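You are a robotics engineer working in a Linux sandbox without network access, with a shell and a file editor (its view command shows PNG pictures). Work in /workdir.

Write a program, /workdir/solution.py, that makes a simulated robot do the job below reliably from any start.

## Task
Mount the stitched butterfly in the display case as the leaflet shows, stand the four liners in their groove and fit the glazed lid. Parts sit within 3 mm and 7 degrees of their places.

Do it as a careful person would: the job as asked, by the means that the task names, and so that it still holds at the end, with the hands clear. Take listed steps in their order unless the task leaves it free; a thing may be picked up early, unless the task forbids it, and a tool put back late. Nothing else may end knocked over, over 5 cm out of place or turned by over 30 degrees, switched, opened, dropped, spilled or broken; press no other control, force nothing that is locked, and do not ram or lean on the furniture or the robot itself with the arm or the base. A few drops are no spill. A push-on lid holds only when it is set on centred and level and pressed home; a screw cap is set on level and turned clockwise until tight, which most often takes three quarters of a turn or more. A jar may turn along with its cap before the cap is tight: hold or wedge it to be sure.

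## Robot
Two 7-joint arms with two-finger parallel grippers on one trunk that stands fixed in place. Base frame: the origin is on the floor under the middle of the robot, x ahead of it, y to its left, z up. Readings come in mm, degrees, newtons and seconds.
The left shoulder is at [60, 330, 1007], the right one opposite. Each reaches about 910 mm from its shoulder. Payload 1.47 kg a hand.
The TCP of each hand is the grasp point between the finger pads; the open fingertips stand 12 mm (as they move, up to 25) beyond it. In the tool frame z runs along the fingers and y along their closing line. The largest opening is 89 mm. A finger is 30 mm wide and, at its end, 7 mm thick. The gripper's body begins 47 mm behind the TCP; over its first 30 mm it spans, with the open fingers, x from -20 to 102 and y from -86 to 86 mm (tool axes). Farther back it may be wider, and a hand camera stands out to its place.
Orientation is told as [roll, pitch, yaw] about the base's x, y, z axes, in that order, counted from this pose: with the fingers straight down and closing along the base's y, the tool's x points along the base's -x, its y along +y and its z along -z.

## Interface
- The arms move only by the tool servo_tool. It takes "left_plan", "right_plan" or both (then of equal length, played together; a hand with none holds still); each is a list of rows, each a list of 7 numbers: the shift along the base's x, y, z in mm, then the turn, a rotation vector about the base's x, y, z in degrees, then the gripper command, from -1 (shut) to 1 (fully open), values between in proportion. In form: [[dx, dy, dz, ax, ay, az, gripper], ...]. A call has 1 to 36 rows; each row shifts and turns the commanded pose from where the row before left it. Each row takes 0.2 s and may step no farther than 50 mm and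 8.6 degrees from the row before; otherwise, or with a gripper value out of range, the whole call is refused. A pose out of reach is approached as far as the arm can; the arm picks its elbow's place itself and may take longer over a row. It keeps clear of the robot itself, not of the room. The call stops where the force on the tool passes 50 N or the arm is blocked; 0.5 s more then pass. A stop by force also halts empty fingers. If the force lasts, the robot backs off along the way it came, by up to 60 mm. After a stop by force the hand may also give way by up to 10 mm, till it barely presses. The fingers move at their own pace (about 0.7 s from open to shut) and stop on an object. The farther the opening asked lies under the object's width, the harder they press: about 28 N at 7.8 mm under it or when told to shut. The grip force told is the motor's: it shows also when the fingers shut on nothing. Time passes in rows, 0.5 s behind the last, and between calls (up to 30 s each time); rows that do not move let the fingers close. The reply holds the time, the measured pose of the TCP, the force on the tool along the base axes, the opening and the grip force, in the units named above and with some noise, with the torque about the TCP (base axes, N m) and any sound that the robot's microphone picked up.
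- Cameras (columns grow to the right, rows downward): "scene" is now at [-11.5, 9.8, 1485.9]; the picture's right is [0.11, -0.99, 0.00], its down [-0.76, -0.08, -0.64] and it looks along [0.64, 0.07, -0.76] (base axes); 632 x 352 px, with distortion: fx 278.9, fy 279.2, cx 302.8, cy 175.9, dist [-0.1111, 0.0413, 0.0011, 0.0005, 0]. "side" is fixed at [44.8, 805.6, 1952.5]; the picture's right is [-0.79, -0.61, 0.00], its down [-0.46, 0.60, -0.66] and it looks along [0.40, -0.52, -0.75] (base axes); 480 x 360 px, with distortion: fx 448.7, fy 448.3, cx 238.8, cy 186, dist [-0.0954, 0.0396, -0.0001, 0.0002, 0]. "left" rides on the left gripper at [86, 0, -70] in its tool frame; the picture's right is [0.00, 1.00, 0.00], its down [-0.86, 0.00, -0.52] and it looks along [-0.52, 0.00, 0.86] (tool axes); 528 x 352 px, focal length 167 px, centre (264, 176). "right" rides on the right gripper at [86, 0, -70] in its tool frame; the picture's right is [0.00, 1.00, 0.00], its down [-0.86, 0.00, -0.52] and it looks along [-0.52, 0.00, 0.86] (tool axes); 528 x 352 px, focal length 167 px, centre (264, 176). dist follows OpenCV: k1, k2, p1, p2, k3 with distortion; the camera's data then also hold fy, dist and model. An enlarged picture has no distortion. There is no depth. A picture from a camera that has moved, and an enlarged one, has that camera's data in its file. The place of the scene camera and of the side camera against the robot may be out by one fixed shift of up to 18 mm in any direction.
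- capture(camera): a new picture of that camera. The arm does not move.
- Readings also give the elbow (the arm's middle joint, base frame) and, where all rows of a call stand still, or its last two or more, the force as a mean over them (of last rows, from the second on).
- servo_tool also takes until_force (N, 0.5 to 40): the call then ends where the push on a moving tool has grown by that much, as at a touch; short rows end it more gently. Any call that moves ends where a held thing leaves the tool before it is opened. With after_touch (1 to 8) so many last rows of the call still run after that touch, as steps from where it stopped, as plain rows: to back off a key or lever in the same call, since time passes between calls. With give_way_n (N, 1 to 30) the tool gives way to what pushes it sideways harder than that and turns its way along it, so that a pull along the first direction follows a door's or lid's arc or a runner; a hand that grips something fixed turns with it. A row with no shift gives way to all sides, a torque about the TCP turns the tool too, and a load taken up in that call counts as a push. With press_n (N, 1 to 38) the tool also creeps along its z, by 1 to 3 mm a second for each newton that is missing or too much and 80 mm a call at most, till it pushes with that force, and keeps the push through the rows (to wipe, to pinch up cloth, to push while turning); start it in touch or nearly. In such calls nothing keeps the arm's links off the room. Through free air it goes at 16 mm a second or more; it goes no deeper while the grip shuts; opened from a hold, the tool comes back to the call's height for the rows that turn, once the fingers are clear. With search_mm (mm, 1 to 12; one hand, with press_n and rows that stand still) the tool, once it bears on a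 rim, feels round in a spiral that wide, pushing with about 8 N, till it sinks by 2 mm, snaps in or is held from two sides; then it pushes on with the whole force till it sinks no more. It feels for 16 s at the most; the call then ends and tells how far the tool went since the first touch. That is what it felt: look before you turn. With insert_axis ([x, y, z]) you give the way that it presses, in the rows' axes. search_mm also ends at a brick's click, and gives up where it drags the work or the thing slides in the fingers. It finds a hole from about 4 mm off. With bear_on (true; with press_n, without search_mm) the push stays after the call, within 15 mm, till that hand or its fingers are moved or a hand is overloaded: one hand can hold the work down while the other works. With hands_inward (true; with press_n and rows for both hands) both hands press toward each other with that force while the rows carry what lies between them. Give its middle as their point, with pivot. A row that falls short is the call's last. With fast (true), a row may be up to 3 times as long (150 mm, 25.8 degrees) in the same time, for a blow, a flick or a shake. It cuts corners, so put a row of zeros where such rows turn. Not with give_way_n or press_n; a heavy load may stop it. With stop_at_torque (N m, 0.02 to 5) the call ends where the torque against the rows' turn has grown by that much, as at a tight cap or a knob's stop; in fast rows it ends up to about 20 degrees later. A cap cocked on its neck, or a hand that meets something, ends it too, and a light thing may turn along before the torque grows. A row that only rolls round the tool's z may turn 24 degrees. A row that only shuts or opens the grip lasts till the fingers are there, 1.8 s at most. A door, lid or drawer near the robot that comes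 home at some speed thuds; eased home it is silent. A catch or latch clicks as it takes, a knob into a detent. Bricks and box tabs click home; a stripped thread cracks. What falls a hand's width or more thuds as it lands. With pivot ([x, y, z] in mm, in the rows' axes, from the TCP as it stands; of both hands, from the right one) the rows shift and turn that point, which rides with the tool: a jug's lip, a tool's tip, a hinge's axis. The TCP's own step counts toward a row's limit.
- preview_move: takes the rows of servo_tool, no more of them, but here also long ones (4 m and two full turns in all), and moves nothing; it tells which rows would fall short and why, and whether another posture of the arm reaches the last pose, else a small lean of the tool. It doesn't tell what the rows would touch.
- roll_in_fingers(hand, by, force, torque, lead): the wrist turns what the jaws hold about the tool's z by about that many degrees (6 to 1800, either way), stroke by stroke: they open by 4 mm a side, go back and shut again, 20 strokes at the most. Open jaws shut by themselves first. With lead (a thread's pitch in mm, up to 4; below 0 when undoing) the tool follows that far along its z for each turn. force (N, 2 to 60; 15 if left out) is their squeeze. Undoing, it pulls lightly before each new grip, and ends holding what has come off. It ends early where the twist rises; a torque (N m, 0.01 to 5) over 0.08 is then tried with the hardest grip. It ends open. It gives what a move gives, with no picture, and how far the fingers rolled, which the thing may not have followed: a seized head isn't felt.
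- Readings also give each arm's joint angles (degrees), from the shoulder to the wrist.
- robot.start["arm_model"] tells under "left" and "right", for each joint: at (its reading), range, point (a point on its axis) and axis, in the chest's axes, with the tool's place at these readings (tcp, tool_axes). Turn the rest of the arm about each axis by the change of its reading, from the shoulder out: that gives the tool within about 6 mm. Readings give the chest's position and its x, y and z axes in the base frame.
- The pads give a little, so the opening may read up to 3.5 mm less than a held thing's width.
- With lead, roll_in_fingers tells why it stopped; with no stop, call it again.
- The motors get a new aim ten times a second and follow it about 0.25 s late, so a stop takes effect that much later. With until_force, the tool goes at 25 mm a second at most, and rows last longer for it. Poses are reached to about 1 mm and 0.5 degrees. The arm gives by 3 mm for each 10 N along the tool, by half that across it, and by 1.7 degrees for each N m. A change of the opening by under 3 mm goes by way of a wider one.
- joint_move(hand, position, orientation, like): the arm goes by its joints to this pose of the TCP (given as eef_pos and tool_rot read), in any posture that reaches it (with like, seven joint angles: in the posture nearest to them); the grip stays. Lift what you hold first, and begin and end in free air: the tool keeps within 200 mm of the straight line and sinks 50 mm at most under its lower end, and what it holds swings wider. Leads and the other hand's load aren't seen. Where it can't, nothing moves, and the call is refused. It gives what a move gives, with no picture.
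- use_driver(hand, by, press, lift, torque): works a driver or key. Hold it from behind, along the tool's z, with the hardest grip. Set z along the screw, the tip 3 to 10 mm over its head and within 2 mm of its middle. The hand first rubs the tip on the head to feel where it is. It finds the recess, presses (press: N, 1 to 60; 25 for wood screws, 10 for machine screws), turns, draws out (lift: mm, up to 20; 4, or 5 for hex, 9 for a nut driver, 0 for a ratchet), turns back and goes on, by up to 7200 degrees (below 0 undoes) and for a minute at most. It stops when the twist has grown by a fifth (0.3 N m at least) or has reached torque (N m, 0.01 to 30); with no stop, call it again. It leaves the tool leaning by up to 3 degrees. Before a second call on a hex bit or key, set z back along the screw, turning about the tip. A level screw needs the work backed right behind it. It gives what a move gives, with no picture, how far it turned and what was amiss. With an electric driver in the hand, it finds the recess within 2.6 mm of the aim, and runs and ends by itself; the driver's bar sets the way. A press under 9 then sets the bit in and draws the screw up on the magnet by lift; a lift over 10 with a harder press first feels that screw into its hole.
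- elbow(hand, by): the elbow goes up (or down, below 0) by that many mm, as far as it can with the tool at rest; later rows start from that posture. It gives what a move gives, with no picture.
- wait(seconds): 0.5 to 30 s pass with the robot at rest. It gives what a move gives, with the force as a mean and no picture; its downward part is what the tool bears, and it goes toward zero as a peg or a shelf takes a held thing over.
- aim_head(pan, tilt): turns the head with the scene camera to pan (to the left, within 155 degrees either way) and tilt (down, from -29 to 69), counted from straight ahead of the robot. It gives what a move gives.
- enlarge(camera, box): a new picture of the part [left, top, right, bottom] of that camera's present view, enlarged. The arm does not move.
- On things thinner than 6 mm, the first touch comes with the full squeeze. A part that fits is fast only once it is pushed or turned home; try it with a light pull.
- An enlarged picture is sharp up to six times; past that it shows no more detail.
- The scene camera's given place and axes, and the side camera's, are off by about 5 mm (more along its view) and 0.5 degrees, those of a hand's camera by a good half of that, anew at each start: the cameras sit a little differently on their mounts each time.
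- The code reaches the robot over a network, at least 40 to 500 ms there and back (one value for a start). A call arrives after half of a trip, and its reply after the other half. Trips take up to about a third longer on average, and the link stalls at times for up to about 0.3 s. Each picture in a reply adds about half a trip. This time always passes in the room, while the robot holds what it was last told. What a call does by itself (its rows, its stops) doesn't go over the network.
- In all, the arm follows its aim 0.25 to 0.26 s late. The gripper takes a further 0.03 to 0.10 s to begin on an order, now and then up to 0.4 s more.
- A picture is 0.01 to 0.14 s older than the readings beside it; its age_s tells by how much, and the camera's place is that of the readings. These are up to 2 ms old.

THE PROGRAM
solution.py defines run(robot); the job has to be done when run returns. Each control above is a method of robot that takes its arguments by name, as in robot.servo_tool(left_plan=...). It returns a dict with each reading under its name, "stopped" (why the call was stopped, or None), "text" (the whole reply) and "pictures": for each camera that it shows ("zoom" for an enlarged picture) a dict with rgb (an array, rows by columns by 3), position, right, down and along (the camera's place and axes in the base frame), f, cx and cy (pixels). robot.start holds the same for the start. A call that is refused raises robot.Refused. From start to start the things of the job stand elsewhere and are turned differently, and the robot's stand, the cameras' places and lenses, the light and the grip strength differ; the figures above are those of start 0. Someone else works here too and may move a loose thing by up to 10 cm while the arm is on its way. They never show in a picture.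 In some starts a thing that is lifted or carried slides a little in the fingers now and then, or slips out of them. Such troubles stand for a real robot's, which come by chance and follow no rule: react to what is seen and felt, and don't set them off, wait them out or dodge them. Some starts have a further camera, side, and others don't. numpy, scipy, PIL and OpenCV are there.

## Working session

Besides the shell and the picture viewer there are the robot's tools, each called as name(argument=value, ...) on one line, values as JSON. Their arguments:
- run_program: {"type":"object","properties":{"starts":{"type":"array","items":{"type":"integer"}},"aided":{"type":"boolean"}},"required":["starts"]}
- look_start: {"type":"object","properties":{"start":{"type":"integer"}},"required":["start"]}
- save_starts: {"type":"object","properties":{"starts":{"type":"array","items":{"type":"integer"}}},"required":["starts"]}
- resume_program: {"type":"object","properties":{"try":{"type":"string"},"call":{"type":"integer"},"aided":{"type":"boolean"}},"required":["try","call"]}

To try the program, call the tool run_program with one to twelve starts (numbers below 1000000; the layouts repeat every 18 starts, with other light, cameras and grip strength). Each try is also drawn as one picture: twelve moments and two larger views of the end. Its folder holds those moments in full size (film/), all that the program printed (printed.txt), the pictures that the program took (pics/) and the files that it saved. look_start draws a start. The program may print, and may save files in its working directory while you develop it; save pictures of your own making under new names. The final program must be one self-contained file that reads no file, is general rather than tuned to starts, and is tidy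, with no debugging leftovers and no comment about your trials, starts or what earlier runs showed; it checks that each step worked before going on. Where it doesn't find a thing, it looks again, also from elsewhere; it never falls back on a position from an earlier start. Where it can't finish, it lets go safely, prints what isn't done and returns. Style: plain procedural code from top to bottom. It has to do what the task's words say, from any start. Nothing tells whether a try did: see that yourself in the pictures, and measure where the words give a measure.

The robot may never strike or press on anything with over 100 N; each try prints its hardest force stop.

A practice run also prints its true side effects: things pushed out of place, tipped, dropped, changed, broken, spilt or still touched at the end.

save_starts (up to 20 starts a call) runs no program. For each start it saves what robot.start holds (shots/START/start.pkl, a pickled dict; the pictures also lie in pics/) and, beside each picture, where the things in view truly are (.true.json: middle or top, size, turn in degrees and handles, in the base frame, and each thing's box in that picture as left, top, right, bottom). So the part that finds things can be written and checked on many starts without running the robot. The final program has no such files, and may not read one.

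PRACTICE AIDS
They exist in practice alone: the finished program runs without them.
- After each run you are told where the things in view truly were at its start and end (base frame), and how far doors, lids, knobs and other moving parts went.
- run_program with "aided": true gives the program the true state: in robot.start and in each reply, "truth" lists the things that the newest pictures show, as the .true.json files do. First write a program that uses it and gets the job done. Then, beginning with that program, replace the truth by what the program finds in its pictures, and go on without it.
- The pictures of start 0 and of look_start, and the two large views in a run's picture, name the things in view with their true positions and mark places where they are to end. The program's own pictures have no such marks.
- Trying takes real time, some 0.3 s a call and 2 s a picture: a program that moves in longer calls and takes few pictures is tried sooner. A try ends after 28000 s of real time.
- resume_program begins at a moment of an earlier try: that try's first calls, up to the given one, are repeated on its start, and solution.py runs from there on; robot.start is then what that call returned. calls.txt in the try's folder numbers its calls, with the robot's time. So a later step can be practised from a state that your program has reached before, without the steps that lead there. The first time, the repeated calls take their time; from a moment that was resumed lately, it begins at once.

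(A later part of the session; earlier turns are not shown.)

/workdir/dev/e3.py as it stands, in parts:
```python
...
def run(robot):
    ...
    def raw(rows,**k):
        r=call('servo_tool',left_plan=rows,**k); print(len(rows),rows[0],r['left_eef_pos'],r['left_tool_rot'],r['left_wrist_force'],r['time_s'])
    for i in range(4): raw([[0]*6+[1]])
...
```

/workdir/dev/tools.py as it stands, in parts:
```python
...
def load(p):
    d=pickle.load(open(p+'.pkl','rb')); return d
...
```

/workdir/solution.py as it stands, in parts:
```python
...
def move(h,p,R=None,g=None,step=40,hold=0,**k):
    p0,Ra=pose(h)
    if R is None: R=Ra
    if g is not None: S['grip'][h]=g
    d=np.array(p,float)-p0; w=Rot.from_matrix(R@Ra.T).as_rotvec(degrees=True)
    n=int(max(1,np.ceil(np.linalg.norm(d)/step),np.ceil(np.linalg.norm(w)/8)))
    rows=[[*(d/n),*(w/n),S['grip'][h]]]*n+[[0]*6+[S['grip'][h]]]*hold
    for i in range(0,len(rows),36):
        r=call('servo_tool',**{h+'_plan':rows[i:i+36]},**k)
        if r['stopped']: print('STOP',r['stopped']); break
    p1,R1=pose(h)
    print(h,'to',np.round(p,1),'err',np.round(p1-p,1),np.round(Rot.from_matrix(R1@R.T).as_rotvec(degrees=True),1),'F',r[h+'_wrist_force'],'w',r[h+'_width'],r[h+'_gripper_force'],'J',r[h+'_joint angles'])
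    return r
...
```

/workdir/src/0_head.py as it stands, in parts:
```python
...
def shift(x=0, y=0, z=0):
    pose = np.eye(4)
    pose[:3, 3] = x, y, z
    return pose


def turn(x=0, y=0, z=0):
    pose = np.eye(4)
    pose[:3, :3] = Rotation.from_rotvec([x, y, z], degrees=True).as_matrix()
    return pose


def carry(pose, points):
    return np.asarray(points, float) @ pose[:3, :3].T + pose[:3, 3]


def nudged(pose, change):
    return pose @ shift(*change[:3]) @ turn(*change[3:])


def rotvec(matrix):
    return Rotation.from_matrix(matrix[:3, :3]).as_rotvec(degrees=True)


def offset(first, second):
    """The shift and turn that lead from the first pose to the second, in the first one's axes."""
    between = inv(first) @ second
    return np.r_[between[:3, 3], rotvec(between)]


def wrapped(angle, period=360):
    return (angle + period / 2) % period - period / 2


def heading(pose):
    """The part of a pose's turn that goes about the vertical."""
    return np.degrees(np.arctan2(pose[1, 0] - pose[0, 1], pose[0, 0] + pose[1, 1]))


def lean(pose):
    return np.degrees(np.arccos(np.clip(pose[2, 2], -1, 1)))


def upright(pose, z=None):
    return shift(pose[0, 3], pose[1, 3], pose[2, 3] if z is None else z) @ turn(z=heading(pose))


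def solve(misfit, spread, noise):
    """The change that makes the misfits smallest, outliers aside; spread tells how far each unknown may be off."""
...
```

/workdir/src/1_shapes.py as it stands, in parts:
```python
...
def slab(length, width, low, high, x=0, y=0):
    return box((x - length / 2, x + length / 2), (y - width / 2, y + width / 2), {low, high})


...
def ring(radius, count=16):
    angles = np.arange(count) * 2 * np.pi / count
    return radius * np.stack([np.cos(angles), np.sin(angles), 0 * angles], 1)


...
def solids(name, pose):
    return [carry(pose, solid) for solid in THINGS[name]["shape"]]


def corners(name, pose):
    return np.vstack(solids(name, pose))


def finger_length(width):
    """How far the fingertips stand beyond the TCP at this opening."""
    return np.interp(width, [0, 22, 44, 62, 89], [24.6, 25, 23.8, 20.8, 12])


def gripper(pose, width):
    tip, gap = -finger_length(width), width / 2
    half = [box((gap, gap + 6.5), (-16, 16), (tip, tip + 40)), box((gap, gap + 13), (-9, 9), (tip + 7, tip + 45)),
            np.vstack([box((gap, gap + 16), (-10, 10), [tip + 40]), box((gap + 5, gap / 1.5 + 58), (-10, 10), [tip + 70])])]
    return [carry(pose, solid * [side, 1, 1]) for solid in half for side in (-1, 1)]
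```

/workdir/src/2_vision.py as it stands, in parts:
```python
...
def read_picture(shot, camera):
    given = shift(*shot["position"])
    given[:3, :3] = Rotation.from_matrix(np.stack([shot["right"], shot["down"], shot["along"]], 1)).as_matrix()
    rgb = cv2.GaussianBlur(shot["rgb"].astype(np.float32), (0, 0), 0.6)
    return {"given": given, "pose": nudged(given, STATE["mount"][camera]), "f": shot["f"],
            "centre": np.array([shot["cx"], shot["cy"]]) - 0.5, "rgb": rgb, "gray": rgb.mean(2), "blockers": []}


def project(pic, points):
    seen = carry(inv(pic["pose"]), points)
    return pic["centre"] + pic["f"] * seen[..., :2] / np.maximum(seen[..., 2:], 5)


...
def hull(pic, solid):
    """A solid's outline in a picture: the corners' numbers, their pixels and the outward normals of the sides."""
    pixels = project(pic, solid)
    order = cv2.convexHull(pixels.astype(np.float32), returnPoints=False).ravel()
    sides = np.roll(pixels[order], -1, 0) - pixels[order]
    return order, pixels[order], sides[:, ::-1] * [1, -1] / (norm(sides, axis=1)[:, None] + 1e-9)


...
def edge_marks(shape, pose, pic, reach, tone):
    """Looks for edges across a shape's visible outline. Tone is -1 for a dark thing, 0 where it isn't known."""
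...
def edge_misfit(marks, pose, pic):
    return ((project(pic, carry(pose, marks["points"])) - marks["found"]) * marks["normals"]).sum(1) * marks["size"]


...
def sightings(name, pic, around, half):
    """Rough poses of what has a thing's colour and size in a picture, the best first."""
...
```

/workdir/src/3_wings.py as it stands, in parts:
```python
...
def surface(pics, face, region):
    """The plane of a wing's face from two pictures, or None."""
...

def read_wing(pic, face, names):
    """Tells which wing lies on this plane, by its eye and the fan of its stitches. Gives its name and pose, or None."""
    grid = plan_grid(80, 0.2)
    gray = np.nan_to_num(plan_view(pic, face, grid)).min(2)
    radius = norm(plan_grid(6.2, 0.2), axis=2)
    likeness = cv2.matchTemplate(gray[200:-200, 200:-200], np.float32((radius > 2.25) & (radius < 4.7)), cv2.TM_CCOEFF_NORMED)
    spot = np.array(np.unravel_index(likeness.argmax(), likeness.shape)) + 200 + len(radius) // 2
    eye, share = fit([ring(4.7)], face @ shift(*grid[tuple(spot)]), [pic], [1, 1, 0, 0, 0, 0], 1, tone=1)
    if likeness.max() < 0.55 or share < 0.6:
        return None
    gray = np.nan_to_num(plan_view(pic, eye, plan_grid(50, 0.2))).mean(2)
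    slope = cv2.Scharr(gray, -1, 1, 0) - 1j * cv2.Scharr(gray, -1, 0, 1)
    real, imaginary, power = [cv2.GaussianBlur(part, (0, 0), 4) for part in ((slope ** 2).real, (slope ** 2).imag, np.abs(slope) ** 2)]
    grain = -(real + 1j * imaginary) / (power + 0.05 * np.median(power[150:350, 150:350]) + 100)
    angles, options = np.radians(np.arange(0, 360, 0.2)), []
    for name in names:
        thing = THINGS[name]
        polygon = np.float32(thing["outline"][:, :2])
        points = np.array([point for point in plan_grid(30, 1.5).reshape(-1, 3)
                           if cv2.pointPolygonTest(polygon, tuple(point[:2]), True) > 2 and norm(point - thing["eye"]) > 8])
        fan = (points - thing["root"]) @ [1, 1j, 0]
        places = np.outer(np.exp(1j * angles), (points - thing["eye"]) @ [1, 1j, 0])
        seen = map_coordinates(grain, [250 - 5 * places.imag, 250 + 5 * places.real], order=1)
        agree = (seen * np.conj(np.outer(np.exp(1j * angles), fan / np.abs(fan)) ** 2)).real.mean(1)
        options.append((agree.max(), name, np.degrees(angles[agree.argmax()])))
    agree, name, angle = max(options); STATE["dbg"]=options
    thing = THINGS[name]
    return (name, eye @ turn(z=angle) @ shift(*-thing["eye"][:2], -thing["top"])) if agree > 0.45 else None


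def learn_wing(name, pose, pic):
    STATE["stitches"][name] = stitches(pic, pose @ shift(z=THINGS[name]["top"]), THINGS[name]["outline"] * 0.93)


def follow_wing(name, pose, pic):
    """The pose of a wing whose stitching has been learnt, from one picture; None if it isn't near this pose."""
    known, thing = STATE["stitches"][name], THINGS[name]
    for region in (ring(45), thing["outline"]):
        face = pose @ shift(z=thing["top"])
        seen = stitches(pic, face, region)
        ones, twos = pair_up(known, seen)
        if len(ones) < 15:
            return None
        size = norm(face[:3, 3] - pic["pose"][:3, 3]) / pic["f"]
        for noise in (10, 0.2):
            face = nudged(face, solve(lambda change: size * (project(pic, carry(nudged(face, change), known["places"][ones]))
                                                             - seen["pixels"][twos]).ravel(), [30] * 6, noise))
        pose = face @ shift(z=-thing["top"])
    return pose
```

```bash
cd /workdir/src; sed -i 's/; STATE\["dbg"\]=options//; s/if agree > 0.45 else/if agree > 0.58 else/' 3_wings.py
cat > 4_robot.py <<'EOF'

# ---------------------------------------------------------------- moving and looking

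SIDE = {"left": 1, "right": -1}


def order(control, **arguments):
    reply = getattr(STATE["robot"], control)(**arguments)
    STATE["read"].update(reply)
    return reply


def hand_pose(hand):
    pose = shift(*STATE["read"][hand + "_eef_pos"])
    pose[:3, :3] = Rotation.from_euler("xyz", STATE["read"][hand + "_tool_rot"], degrees=True).as_matrix()
    return pose @ turn(z=90)


def opening(hand):
    return STATE["read"][hand + "_width"]


def twist(hand, pose):
    """How far the wrist is turned from where its camera stands ahead of it."""
    middle = -35 * SIDE[hand]
    return wrapped(heading(pose) + 90 - middle) + middle


def from_shoulder(hand, point):
    return point - np.array([60, 330 * SIDE[hand], 1007])


def spare_reach(hand, pose):
    flange = from_shoulder(hand, carry(pose, [0, 0, 247]))
    along = flange @ pose[:3, 2]
    return 649 - np.hypot(norm(flange - along * pose[:3, 2]) - 76, along)


def strain(hand, pose):
    """A measure of how awkward a pose is for the arm."""
    turned = abs(twist(hand, pose) + 35 * SIDE[hand])
    return max(0, 25 - spare_reach(hand, pose)) + max(0, turned - 135) + 0.02 * turned


def rows_between(hand, start, goal, step):
    first, last = [np.r_[pose[:3, 3], rotvec(turn(z=-heading(pose)) @ pose), twist(hand, pose) - 90] for pose in (start, goal)]
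    change = last - first
    count = int(np.ceil(max(norm(change[:3]) / step, (norm(change[3:6]) + abs(change[6])) / min(8, step / 2.5), 1)))
    way = [turn(z=between[6]) @ turn(*between[3:6]) for between in np.linspace(first, last, count + 1)]
    return [[*change[:3] / count, *rotvec(after @ inv(before))] for before, after in zip(way, way[1:])]


def move(hand, goals, width=None, step=45, rest=1, **options):
    """Leads the hand through these poses, with its fingers told to this width. Tells whether it got there."""
    if width is not None:
        STATE["width"][hand] = width
    way = [STATE["aim"][hand], *goals]
    rows = [row for start, goal in zip(way, goals) for row in rows_between(hand, start, goal, step)] + [[0] * 6] * rest
    rows = [[*map(float, row), float(np.clip(STATE["width"][hand] / 44.5 - 1, -1, 1))] for row in rows]
    for first in range(0, len(rows), 36):
        stopped = order("servo_tool", **{hand + "_plan": rows[first:first + 36]}, **options)["stopped"]
        if stopped:
            break
    error = offset(hand_pose(hand), way[-1])
    arrived = not stopped and norm(error[:3]) < 2.2 and norm(error[3:]) < 1.2
    STATE["aim"][hand] = way[-1] if arrived else hand_pose(hand)
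    return arrived


def set_fingers(hand, width):
    move(hand, [], width, rest=3)


def rise(hand, by, step=15):
    move(hand, [shift(z=by) @ STATE["aim"][hand]], step=step, rest=0)


def travel(hand, goal, width=None, clear=100, step=45):
    """Goes up, across and down, with the TCP at least so high over the table on the way across."""
    start, low = STATE["aim"][hand], STATE["table"] + clear
    way = [shift(z=low - pose[2, 3]) @ pose for pose in (start, goal) if pose[2, 3] < low]
    return move(hand, way * int(norm(goal[:2, 3] - start[:2, 3]) > 6 or norm(offset(start, goal)[3:]) > 6) + [goal], width, step)


def settle(hand, goal, points, within=0.3):
    """Corrects the hand's pose until these points, given in its frame, are over their places."""
    move(hand, [goal], step=8, rest=2)
    for _ in range(5):
        error = carry(goal, points) - carry(hand_pose(hand), points)
        if norm(error * [1, 1, 0.4], axis=1).max() < within:
            break
        move(hand, [goal @ inv(hand_pose(hand)) @ STATE["aim"][hand]], rest=2)


def park(hand):
    place = [360, 440 * SIDE[hand], STATE["table"] + 280]
    if norm(hand_pose(hand)[:3, 3] - place) < 10:
        return
    if hand_pose(hand)[2, 3] < STATE["table"] + 170:
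        rise(hand, STATE["table"] + 180 - hand_pose(hand)[2, 3], 45)
    try:
        order("joint_move", hand=hand, position=place, orientation=[0, 0, 180], like=[0, -10, 0, 120, 0, 50, 0])
        STATE["aim"][hand] = hand_pose(hand)
    except STATE["robot"].Refused:
        travel(hand, shift(*place) @ turn(z=-90))


def look(camera, points):
    """An enlarged picture of these points."""
    whole = STATE["whole"][camera]
    given = hand_pose(camera) @ STATE["wrist"][camera] if camera in SIDE else whole["given"]
    size = np.array(whole["gray"].shape[::-1])
    pixels = np.clip(project({**whole, "pose": nudged(given, STATE["mount"][camera])}, points), 0, size)
    extent = size * np.clip((np.ptp(pixels, axis=0) / size).max(), 0.17, 0.95)
    corner = np.clip((pixels.min(0) + pixels.max(0) - extent) / 2, 0, size - extent)
    frame = [int(value) for value in (*corner, *(corner + extent))]
    pic = read_picture(order("enlarge", camera=camera, box=frame)["pictures"]["zoom"], camera)
    for hand in SIDE:
        if camera in (hand, "scene"):
            pic["hand"] = pic["given"] @ inv(STATE["wrist"][hand]) if camera == hand else hand_pose(hand)
            pic["blockers"] += gripper(pic["hand"], opening(hand))
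    return pic


def look_down(hand, target, radius, height, ahead=0, tilt=25, swing=0):
    """A picture of a spot from the hand's camera, placed so high over it and so far beyond it."""
    pose = turn(z=swing - 90) @ turn(x=tilt)
    pose[:3, 3] = target + carry(turn(z=swing - 90), [0, ahead, height]) - (pose @ STATE["wrist"][hand])[:3, 3]
    while spare_reach(hand, pose) < 15:
        pose[:2, 3] -= 0.01 * from_shoulder(hand, pose[:3, 3])[:2]
    travel(hand, pose, 89)
    return look(hand, target + ring(radius))

EOF
cat > 5_find.py <<'EOF'

# ---------------------------------------------------------------- finding things

FLAT = [10, 10, 0, 0, 0, 8]


def report(name):
    print(name, "not found")


def without(pics, names):
    """The pictures, with what these things cover left out of any fit."""
    covered = [solid for name in names for solid in solids(name, STATE["at"][name])]
    return [{**pic, "blockers": pic["blockers"] + covered} for pic in pics]


def follow(name, pose, pics, spread, reach=4):
    """A thing's exact pose from pictures that show it near this pose, or None."""
    thing = THINGS[name]
    if thing["kind"] == "wing":
        return follow_wing(name, pose, pics[0])
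    if name == "case":
        pics = without(pics, STATE["mounted"])
    pose, share = fit(thing.get("strip", thing["shape"]), pose, pics, spread, reach, 1 if "strip" in thing else -1)
    return pose if share > 0.55 else None


def survey():
    """A picture of the whole work place, with the arms out of the way."""
    for hand in SIDE:
        park(hand)
    return look("scene", box((400, 850), (-520, 520), [STATE["table"]]))


def rough_places(name, expected):
    """Where a large thing may be: where it was last seen, then what looks like it in a new survey."""
    if name in STATE["at"]:
        yield STATE["at"][name]
    for _ in range(2):
        found = sightings(name, survey(), (620, 0), 520)
        yield from sorted(found[:2], key=lambda pose: norm(pose[:2, 3] - expected[:2])) + found[2:3]


def find_large(name, hand, expected):
    for guess in rough_places(name, expected):
        pic = look_down(hand, carry(guess, [0, 0, 20]), 150, 250, -20)
        for rough in sightings(name, pic, guess[:3, 3], 110)[:2]:
            spread = FLAT if STATE["calibrated"] else [10, 10, 20, 0, 0, 8]
            pics = without([pic], STATE["mounted"] if name == "case" else [])
            pose, share = max((fit(THINGS[name]["shape"], rough @ turn(z=angle), pics, spread, 16)
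                               for angle in ((0, 180) if name == "case" and name not in STATE["at"] else (0,))),
                              key=lambda result: result[1])
            if share > 0.6:
                STATE["at"][name] = pose
                return pose
    raise Unfinished("the " + name + " isn't to be seen")


def calibrate():
    """Finds how the three cameras really sit, from pictures of the empty case. Tells whether they agree."""
    case, shape, shots = STATE["at"]["case"], THINGS["case"]["shape"], []
    middle = carry(case, [0, 0, PAD])
    for hand in ("right", "left"):
        for radius, height, ahead, tilt, swing in ((140, 270, 20, 10, 0), (65, 135, 50, 0, 60), (90, 170, -110, 50, 0),
                                                   (65, 135, 50, 0, -30), (110, 190, 0, 25, -110)):
            shots.append((hand, look_down(hand, middle, radius, height, ahead, tilt, swing * SIDE[hand])))
        park(hand)
    pic = look("scene", middle + ring(150))
    for rough in sightings("case", pic, middle, 60)[:1]:
        seen, _ = fit(shape, shift(*rough[:2, 3] - case[:2, 3]) @ case, [pic], FLAT, 16)
        STATE["mount"]["scene"] = offset(pic["given"], shift(*case[:3, 3] - seen[:3, 3]) @ pic["pose"])
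    shots.append(("scene", pic))
    cameras = list(STATE["mount"])

    def placed(change):
        return [{**pic, "pose": nudged(pic["given"], STATE["mount"][camera] + change[cameras.index(camera)])} for camera, pic in shots]

    for reach in (8, 4, 2.5, 1.5, 1, 1):
        marks = [edge_marks(shape, case, pic, reach, -1) for pic in placed(np.zeros((3, 6)))]
        change = solve(lambda change: np.concatenate([edge_misfit(m, nudged(case, change[18:]), pic) for m, pic
                                                      in zip(marks, placed(change[:18].reshape(3, 6)))]),
                       [5, 5, 5, 0.5, 0.5, 0.5] * 3 + [5, 5, 5, 0, 0, 3], reach / 5)
        for camera, part in zip(cameras, change[:18].reshape(3, 6)):
            STATE["mount"][camera] = STATE["mount"][camera] + part
        case = nudged(case, change[18:])
    STATE["at"]["case"], STATE["table"] = case, case[2, 3]
    STATE["calibrated"] = min(fit(shape, case, [pic], [0.01] * 6, 1)[1] for pic in placed(np.zeros((3, 6)))) > 0.6
    return STATE["calibrated"]


def two_views(hand, target):
    swing = np.degrees(np.arctan2(*from_shoulder(hand, target)[1::-1]))
    return [look_down(hand, target, 52, 160, ahead, tilt, swing) for ahead, tilt in ((-10, 30), (75, 10))]


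def identify_wing(names, guess):
    face = guess @ shift(z=THINGS[names[0]]["top"] + 3)
    pics = two_views("left", face[:3, 3])
    face = surface(pics, face, ring(22))
    found = read_wing(pics[0], face, names) if face is not None else None
    if found:
        learn_wing(*found, pics[0])
    return found


def identify_body(guess):
    pics = two_views("left", carry(guess, [0, 0, 25]))
    options = []
    for rough in sightings("body", pics[0], guess[:3, 3], 20)[:1]:
        for middle in (rough, rough @ turn(z=180)):
            options.append(fit(THINGS["body"]["shape"], middle @ shift(0, 2.5, 3), pics, [5, 5, 6, 0, 0, 10], 10))
            options += [fit(THINGS["body"]["shape"], middle @ shift(z=5) @ turn(y=angle) @ shift(0, 2.5, -28.2), pics, [5] * 6, 10)
                        for angle in (-90, 90)]
    pose, share = max(options, key=lambda result: result[1], default=(None, 0))
    return ("body", pose) if share > 0.6 else None


def find_part(names):
    """Looks for one of these parts of the butterfly, from several places. Gives its name and pose."""
    case = STATE["at"]["case"]
    places = [STATE["at"][name][:3, 3] for name in names if name in STATE["at"]]
    places += [carry(case, [x, y, 0]) for x, y in ((-250, 0), (-130, -50), (-250, 120), (-380, -40), (0, 0))]
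    for place in places:
        pic = look_down("left", np.r_[place[:2], STATE["table"] + 20], 190, 300, 0)
        for guess in sightings(names[0], pic, place, 200)[:3]:
            taken = [STATE["at"][name][:2, 3] for name in STATE["mounted"] if THINGS[name]["pattern"] == THINGS[names[0]]["pattern"]]
            if all(norm(guess[:2, 3] - spot) > 18 for spot in taken):
                found = identify_body(guess) if names == ["body"] else identify_wing(names, guess)
                if found:
                    return found
    raise Unfinished("the " + names[0] + " isn't to be seen")


def find_liner(name):
    block = find_large("block", "right", STATE["at"]["block"][:3, 3])
    return block @ shift(0, THINGS[name]["row"], 5)


def find(names):
    kind = THINGS[names[0]]["kind"]
    if kind == "lid":
        name, pose = "lid", find_large("lid", "right", STATE["at"]["lid"][:3, 3])
    elif kind == "liner":
        name, pose = names[0], find_liner(names[0])
    else:
        name, pose = find_part(names)
    STATE["at"][name] = pose
    return name

EOF
cat > 6_job.py <<'EOF'

# ---------------------------------------------------------------- handling

def holding(tips, width):
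    """The hand's pose whose fingertips lie at this pose when they hold something so wide."""
    return tips @ shift(z=finger_length(width))


def easiest(choices, poses):
    """Of these hands and grips, each also turned half round, the one that suits all of a thing's poses best."""
    options = [(hand, grip @ turn(z=angle)) for hand, grip in choices for angle in (0, 180)]
    return min(options, key=lambda option: sum(strain(option[0], pose @ option[1]) for pose in poses))


def take_hold(name, hand, grip, width, squeeze=8):
    """Closes the hand on a thing after a last look at it. Tells whether it holds it."""
    pose = STATE["at"][name]
    over = max(corners(name, pose)[:, 2].max() + 8 - carry(pose @ grip, [0, 0, -finger_length(width)])[2], 15)
    travel(hand, shift(z=over) @ pose @ grip, width + 13)
    seen = follow(name, pose, [look(hand, (corners(name, pose) - pose[:3, 3]) * 1.25 + pose[:3, 3])], FLAT, 6)
    if seen is None:
        return False
    STATE["at"][name] = seen
    settle(hand, shift(z=over - 5) @ seen @ grip, [[0, 0, -25]], 0.6)
    if move(hand, [seen @ grip @ inv(hand_pose(hand)) @ STATE["aim"][hand] @ shift(z=0)], step=4, until_force=5):
        set_fingers(hand, width - squeeze)
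        if abs(opening(hand) - width + 0.7) < 2.5:
            return True
        set_fingers(hand, width + 10)
    rise(hand, 30)
    return False


def slide(name, hand, grip, width, goals):
    """Drags a thing along the table through these poses."""
    if not take_hold(name, hand, grip, width):
        return False
    held = inv(hand_pose(hand)) @ STATE["at"][name]
    height = STATE["at"][name][2, 3]
    arrived = move(hand, [upright(goal, height) @ inv(held) for goal in goals], step=5, until_force=15)
    STATE["at"][name] = upright(hand_pose(hand) @ held, height)
    set_fingers(hand, width + 8)
    rise(hand, 30)
    return arrived


def wall_grips(hands, height, places):
    """Grips on the middle of a wall of the case or the lid."""
    return [(hand, holding(turn(z=angle) @ shift(along, -half, height) @ turn(z=90), 10))
            for hand in hands for angle, half in places for along in (-50, 0, 50)]


def work_place(case, block):
    """A place for the case, nearer to the robot, where both hands reach all of it."""
    place = shift(-45, min(0, block[1, 3] - case[1, 3]) - 8) @ case
    while place[0, 3] > block[0, 3] - 15 and min(
            spare_reach(thing["hand"], holding(place @ thing["seat"] @ thing["grip"], thing["width"]))
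            for thing in THINGS.values() if "seat" in thing) < 40:
        place = shift(-5) @ place
    return place


def make_room():
    """Slides the lid and the liner block to the right and draws the case forward."""
    case = find_large("case", "right", np.array([700, 0]))
    STATE["table"] = case[2, 3]
    block = find_large("block", "right", carry(case, [0, -170, 0]))
    STATE["home"] = {"case": case, "block": block}
    place = work_place(case, block)
    nearer = min(0, corners("case", case)[:, 0].min() - corners("block", block)[:, 0].max() - 14)
    aside = shift(nearer, corners("case", place)[:, 1].min() - corners("block", block)[:, 1].max() - 25) @ block
    for _ in range(4):
        lid = find_large("lid", "right", carry(case, [300, -130, 0]))
        gap = corners("block", aside)[:, 1].min() - corners("lid", lid)[:, 1].max()
        goal = shift(min(0, block[0, 3] + 15 - lid[0, 3]), gap - 30) @ lid
        hand, grip = easiest(wall_grips(["right"], 19, ((0, 75), (90, 90), (180, 75), (270, 90))), [lid, goal])
        if gap > 15 or slide("lid", hand, grip, 10, [goal]):
            break
    for _ in range(4):
        hand, grip = easiest([("right", holding(shift(0, -18, 30) @ turn(z=90), 6))], [block, aside])
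        if slide("block", hand, grip, 6, [shift(nearer) @ block, aside]):
            break
        find_large("block", "right", block[:3, 3])
    for _ in range(4):
        hand, grip = easiest(wall_grips(SIDE, 22, [(0, 75)]), [case, place])
        park("left" if hand == "right" else "right")
        if slide("case", hand, grip, 10, [place]):
            break
        find_large("case", hand, case[:3, 3])
    park("left")


def watch(name, hand, held):
    """Looks at the held thing and at the case. Gives the thing's pose in the hand's frame, or None."""
    pose, case = hand_pose(hand) @ held, STATE["at"]["case"]
    pics = [look(hand, (corners(name, pose) - pose[:3, 3]) * 1.3 + pose[:3, 3]), look("scene", carry(case, ring(135) + [0, 0, 30]))]
    spread = [6] * 6 if THINGS[name]["kind"] != "liner" else [6, 1, 6, 0.2, 6, 0.5]
    pose = follow(name, pics[0]["hand"] @ held, pics, spread, 6)
    if pose is None:
        return None
    STATE["at"][name] = pose
    case = follow("case", case, without(pics, [name]), FLAT, 2.5)
    if case is not None:
        STATE["at"]["case"] = case
    return inv(pics[0]["hand"]) @ pose


def insert(name, hand, held):
    """Brings the held thing over its seat and lowers it in. Tells whether it went in."""
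    thing = THINGS[name]
    depth = thing["rim"] - thing["seat"][2, 3]
    tips = thing["shape"][-1] if thing["kind"] != "wing" else slab(14, 5, 0, 0)
    for _ in range(4):
        hover = shift(z=depth + 6) @ STATE["at"]["case"] @ thing["seat"]
        travel(hand, hover @ inv(held), clear=58 - held[2, 3], step=30)
        before, held = held, watch(name, hand, held)
        if held is None:
            return False
        if np.abs(offset(before, held)).max() < 1.5:
            break
    seat = STATE["at"]["case"] @ thing["seat"]
    settle(hand, shift(z=depth + 1.5) @ seat @ inv(held), carry(held, tips))
    lowest = max(-2, corners("left fore wing", shift())[:, 2].max() + 0.5 - thing["grip"][2, 3]) if name == "body" else -2
    sink = (hand_pose(hand) @ held)[2, 3] - seat[2, 3] - lowest
    move(hand, [shift(z=-sink) @ STATE["aim"][hand]], step=1.5, until_force=9)
    left = (hand_pose(hand) @ held)[2, 3] - seat[2, 3]
    if left > max(lowest, 0) + 2.5:
        move(hand, [], rest=5, press_n=10, search_mm=3)
        left = (hand_pose(hand) @ held)[2, 3] - seat[2, 3]
    if left > max(lowest, 0) + 2.5:
        rise(hand, depth + 6 - left)
        return None
    return True


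def press_home(name, hand, grip):
    thing = THINGS[name]
    seat = STATE["at"]["case"] @ thing["seat"]
    spots = [(0, -75), (0, 75)] if name == "lid" else [(0, 0)]
    for x, y in spots:
        top = holding(upright(seat @ grip) @ shift(), 0)
        top[:3, 3] = carry(seat, [x, y, thing["top"] + finger_length(0)])
        travel(hand, shift(z=12) @ top, clear=top[2, 3] + 12 - STATE["table"])
        set_fingers(hand, 0)
        move(hand, [shift(z=-6) @ top], step=2, until_force=15)
        rise(hand, 20)


def check_seated(name, hand):
    thing = THINGS[name]
    pic = look_down(hand, carry(STATE["at"]["case"], [0, 0, 20]), 125, 200, 0)
    STATE["at"][name] = STATE["at"]["case"] @ thing["seat"]
    case = follow("case", STATE["at"]["case"], without([pic], [name] * (name != "lid")), FLAT)
    if case is not None:
        STATE["at"]["case"] = case
    seat = STATE["at"]["case"] @ thing["seat"]
    pose = follow(name, seat, [look(hand, carry(seat, ring(45) + [0, 0, 20]))] if thing["hand"] == "left" else [pic], [3] * 6)
    if pose is None:
        return False
    STATE["at"][name] = pose
    error = offset(seat, pose)
    return norm(error[:3]) < 2.5 and norm(error[3:]) < 5


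def mount(names):
    """Puts one of these things into its place in the case."""
    for _ in range(5):
        name = find(names)
        thing = THINGS[name]
        hand, grip = easiest([(thing["hand"], holding(thing["grip"], thing["width"]))],
                             [STATE["at"][name], STATE["at"]["case"] @ thing["seat"]])
        if not take_hold(name, hand, grip, thing["width"]):
            continue
        held = inv(hand_pose(hand)) @ STATE["at"][name]
        rise(hand, 14, 3)
        for _ in range(3):
            went = insert(name, hand, held)
            if went is not None:
                break
        set_fingers(hand, thing["width"] + 5)
        rise(hand, 25, 5)
        if went:
            press_home(name, hand, grip)
            if check_seated(name, hand):
                STATE["mounted"].append(name)
                return name
        raise Unfinished("the " + name + " doesn't go in")
    raise Unfinished("the " + names[0] + " doesn't go in")


def put_back():
    home = STATE["home"]
    case = STATE["at"]["case"]
    lid = STATE["at"]["lid"]
    goal = home["case"] @ inv(case) @ lid
    hand, grip = easiest(wall_grips(SIDE, 19, [(0, 75)]), [lid, goal])
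    park("left" if hand == "right" else "right")
    slide("lid", hand, grip, 10, [goal])
    park("left")
    block = find_large("block", "right", STATE["at"]["block"][:3, 3])
    grip = holding(shift(95 + 16, 0, 4) @ turn(z=90), 70)
    travel("right", block @ shift(8, 0, 25) @ grip, 70)
    move("right", [block @ shift(8) @ grip], step=5, until_force=8)
    move("right", [block @ grip, upright(home["block"], STATE["table"]) @ grip], step=5, until_force=15)
    move("right", [STATE["aim"]["right"] @ shift(0, -8, 0), STATE["aim"]["right"] @ shift(0, -8, 40)], step=10)
    park("right")


class Unfinished(Exception):
    """The job can't be taken further."""


def begin(robot):
    STATE.update(robot=robot, read=dict(robot.start), table=740.0, calibrated=False, at={}, mounted=[], stitches={},
                 mount={camera: np.zeros(6) for camera in ("left", "right", "scene")}, width={hand: 89 for hand in SIDE})
    STATE["aim"] = {hand: hand_pose(hand) for hand in SIDE}
    STATE["whole"] = {hand: read_picture(robot.start["pictures"][hand], hand) for hand in SIDE}
    STATE["wrist"] = {hand: inv(hand_pose(hand)) @ STATE["whole"][hand]["given"] for hand in SIDE}
    order("aim_head", pan=0, tilt=50)
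    STATE["whole"]["scene"] = read_picture(order("capture", camera="scene")["pictures"]["scene"], "scene")


def prepare():
    make_room()
    calibrate()


def run(robot):
    begin(robot)
    try:
        prepare()
        job()
    except Unfinished as reason:
        print("Not done:", reason)


def job():
    for group in ("hind wing", "hind wing", "fore wing", "fore wing", "body", "far liner", "near liner", "left liner",
                  "right liner", "lid"):
        names = [name for name in THINGS if group in name and name not in STATE["mounted"]]
        if names:
            park("left" if THINGS[names[0]]["hand"] == "right" else "right")
            mount(names)
    put_back()
EOF
cat > ../dev/debug.py <<'EOF'


# ======== debug add-on (not part of the final program)
import pickle as _pk, time as _tm, traceback as _tb
np.set_printoptions(precision=2, suppress=True, linewidth=200)
_D = {"n": 0, "k": 0, "depth": 0}
_log = open("log.txt", "w")
def LOG(*a): print(f"[{_D['n']}]" + " " * _D["depth"], *a, file=_log, flush=True)
def SH(T): return "None" if T is None else f"({T[0,3]:.1f},{T[1,3]:.1f},{T[2,3]:.1f}|{heading(T):.1f},{lean(T):.1f})"
def _fmt(v):
    if isinstance(v, np.ndarray) and v.shape == (4, 4): return SH(v)
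    if isinstance(v, (tuple, list)): return "[" + ",".join(_fmt(x) for x in v[:6]) + "]"
    if isinstance(v, dict): return "pic"
    if isinstance(v, (float, np.floating)): return f"{v:.2f}"
    return str(v)[:60]
_order = order
def order(control, **a):
    _D["n"] += 1
    r = _order(control, **a)
    if control == "servo_tool":
        h = "left" if "left_plan" in a else "right"; rows = np.array(a[h + "_plan"])
        extra = [l for l in r["text"].split("\n") if any(w in l.lower() for w in ("sound", "click", "thud", "short", "search", "felt", "stop", "slid", "left the"))]
        LOG("  .", h[0], len(rows), rows[:, :3].sum(0).round(1), f"g{(rows[-1,6]+1)*44.5:.0f}", {k: v for k, v in a.items() if "plan" not in k} or "", SH(hand_pose(h)), "F", r[h + "_wrist_force"], "M", r[h + "_moment"], "w", r[h + "_width"], r[h + "_gripper_force"], *[e[:200] for e in extra])
    elif control not in ("enlarge",): LOG("  .", control, r.get("stopped") or "", STATE["read"].get(a.get("hand", "") + "_joint angles", ""))
    if "truth" in r and control == "enlarge":
        ch = []
        for t in r["truth"]:
            if "centre" in t and "yaw" in t:
                key = (t["name"], tuple(t["centre"]), t["yaw"], t["tilt"])
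                if key not in _D.setdefault("seen", set()): _D["seen"].add(key); ch.append(f"{t['name']}{[int(x) for x in t['centre']]}y{t['yaw']:.0f}t{t['tilt']}")
        if ch: LOG("  T", *ch)
    return r
_look = look
def look(camera, points):
    p = _look(camera, points); p["n"] = _D["n"]; p["camera"] = camera
    _pk.dump({k: v for k, v in p.items() if k not in ("rgb", "gray")}, open(f"look{_D['n']:03d}.pkl", "wb")); return p
def _overlay(tag, shape, pose, pics):
    ims = []
    for p in pics[:2]:
        im = np.ascontiguousarray(p["rgb"].astype(np.uint8)[:, :, ::-1])
        for ss, col in ((p["blockers"], (255, 0, 255)), ([carry(pose, s) for s in shape], (0, 255, 0))):
            for s in ss: cv2.polylines(im, [(np.clip(hull(p, s)[1], -3000, 3000) * 16).astype(np.int32)], True, col, 1, cv2.LINE_AA, 4)
        ims.append(im)
    _D["k"] += 1
    cv2.imwrite(f"ov{_D['n']:03d}_{_D['k']:03d}_{tag}.jpg", np.hstack(ims), [cv2.IMWRITE_JPEG_QUALITY, 88])
_fit = fit
def fit(shape, pose, pics, spread, reach, tone=-1):
    out = _fit(shape, pose, pics, spread, reach, tone)
    tag = next((n.replace(" ", "") for n, t in THINGS.items() if t["shape"] is shape or t.get("strip") is shape), "")
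    if tag:
        LOG("  fit", tag, [p.get("n") for p in pics], SH(out[0]), "d", offset(pose, out[0]), f"share {out[1]:.2f}")
        if reach > 1: _overlay(tag, shape, out[0], pics)
    return out
def _trace(name):
    f = globals()[name]
    def g(*a, **k):
        LOG(">", name, *[_fmt(x) for x in a]); _D["depth"] += 1
        if name in _CHECK: _pk.dump({k2: v for k2, v in STATE.items() if k2 not in ("robot", "read")}, open(f"state{_D['n']:03d}.pkl", "wb"))
        try: r = f(*a, **k)
        finally: _D["depth"] -= 1
        if r is not None or name in ("watch", "follow_wing", "surface", "read_wing"): LOG("<", name, _fmt(r), offset(np.eye(4), r) if name == "watch" and r is not None else "")
        if name == "calibrate": LOG(STATE["mount"], SH(STATE["at"]["case"]))
        return r
    globals()[name] = g
_CHECK = ("mount", "put_back", "calibrate")
for _n in _TRACE:
    if _n in globals(): _trace(_n)
_run = run
def run(robot):
    t0 = _tm.time()
    try:
        if _RESUME:
            import base64, zlib
            STATE.update(_pk.loads(zlib.decompress(base64.b85decode(_RESUME))), robot=robot, read=dict(robot.start))
            for c, w in STATE["whole"].items(): w["gray"] = np.zeros(w.pop("shape"))
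            _D["n"] = _RESUME_N
            order("servo_tool", left_plan=[[0] * 6 + [float(np.clip(STATE["width"]["left"] / 44.5 - 1, -1, 1))]])
            exec(_RESUME_CODE, globals())
        else: _run(robot)
    except Exception:
        LOG(_tb.format_exc()); print(_tb.format_exc()[-700:])
    print("calls", _D["n"], "real", int(_tm.time() - t0), "sim", STATE["read"].get("time_s"), "mounted", len(STATE["mounted"]))
EOF
cat > ../dev/build.py <<'EOF'
import sys, glob, pickle, base64, zlib
src=''.join(open(f).read() for f in sorted(glob.glob('/workdir/src/[0-9]_*.py')))
if len(sys.argv)>1 and sys.argv[1]=='final':
    open('/workdir/solution.py','w').write(src); sys.exit()
res='';n=0;code=''
if len(sys.argv)>2:   # build.py run call [code]
    n=int(sys.argv[2]); st=pickle.load(open(glob.glob(f'/workdir/runs/{sys.argv[1]}*/state{n:03d}.pkl')[0],'rb'))
    for w in st['whole'].values(): w['shape']=w['gray'].shape; w.pop('rgb',None); w.pop('gray')
    for s in st['stitches'].values(): s['looks']=s['looks']
    res=base64.b85encode(zlib.compress(pickle.dumps(st))).decode(); code=open(sys.argv[3]).read() if len(sys.argv)>3 else 'job()'
tr=open('/workdir/dev/trace.txt').read().split()
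open('/workdir/solution.py','w').write(src+f'\n_RESUME={res!r}\n_RESUME_N={n}\n_RESUME_CODE={code!r}\n_TRACE={tr!r}\n'+open('/workdir/dev/debug.py').read())
EOF
echo "make_room find_large slide take_hold calibrate mount find_part identify_wing identify_body surface read_wing follow_wing watch insert press_home check_seated put_back" > ../dev/trace.txt
cd ../dev; python3 build.py; python3 -c "import sys; sys.path.insert(0,'..'); import solution"; rm -f log.txt
```

```text
(no output)
```

run_program(starts=[8], aided=true)

```text
start 8: the program ran to its end; ended at 228 s after 122 calls; force stops 0; side effects: bc hind1 is still touched; picture: runs/009_start8/film.png
truly, at the start (base frame, mm): display case middle [680.0, -1.0, 756.0], turned -87.0 degrees; hind wing middle [512.0, 220.0, 755.0], turned -90.0 degrees; fore wing middle [605.0, 235.0, 759.0], turned -90.0 degrees; hind wing middle [513.0, 352.0, 755.0], turned -90.0 degrees; fore wing middle [605.0, 337.0, 759.0], turned -90.0 degrees; butterfly body middle [516.0, 286.0, 763.0], turned -90.0 degrees; long liner middle [558.0, 4.0, 763.0], turned -90.0 degrees; long liner middle [522.0, 4.0, 763.0], turned -90.0 degrees; short liner middle [486.0, 4.0, 763.0], turned -90.0 degrees; short liner middle [450.0, 4.0, 763.0], turned -90.0 degrees; glazed lid middle [539.0, -251.0, 754.0], turned -111.0 degrees; liner block middle [504.0, 4.0, 747.0], turned -90.0 degrees; wing board middle [559.0, 286.0, 747.0], turned -90.0 degrees
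truly, at the end (base frame, mm): display case middle [595.0, -8.0, 756.0], turned -87.0 degrees; hind wing middle [512.0, 220.0, 755.0], turned -90.0 degrees; fore wing middle [604.0, 235.0, 759.0], turned -90.0 degrees; hind wing middle [577.0, -33.0, 769.0], turned -88.0 degrees; fore wing middle [605.0, 337.0, 759.0], turned -90.0 degrees; butterfly body middle [516.0, 287.0, 763.0], turned -90.0 degrees; long liner middle [494.0, 0.0, 764.0], turned -85.0 degrees; long liner middle [461.0, -3.0, 763.0], turned -85.0 degrees; short liner middle [425.0, -6.0, 763.0], turned -85.0 degrees; short liner middle [389.0, -9.0, 763.0], turned -85.0 degrees; glazed lid middle [512.0, -471.0, 754.0], turned -111.0 degrees; liner block middle [443.0, -5.0, 747.0], turned -85.0 degrees; butterfly leaflet middle [880.0, 15.0, 873.0], turned -90.0 degrees; wing board middle [559.0, 286.0, 747.0], turned -90.0 degrees; embroidery hoop middle [754.0, 288.0, 744.0], turned -20.0 degrees
File "solution.py", line 978, in _overlay
    cv2.imwrite(f"ov{_D['n']:03d}_{_D['k']:03d}_{tag}.jpg", np.hstack(ims), [cv2.IMWRITE_JPEG_QUALITY, 88])
                                                            ~~~~~~~~~^^^^^
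    return _nx.concatenate(arrs, 1, dtype=dtype, casting=casting)
           ~~~~~~~~~~~~~~~^^^^^^^^^^^^^^^^^^^^^^^^^^^^^^^^^^^^^^^
ValueError: all the input array dimensions except for the concatenation axis must match exactly, but along dimension 0, the array at index 0 has size 352 and the array at index 1 has size 351

calls 122 real 448 sim 227.7 mounted 0
```

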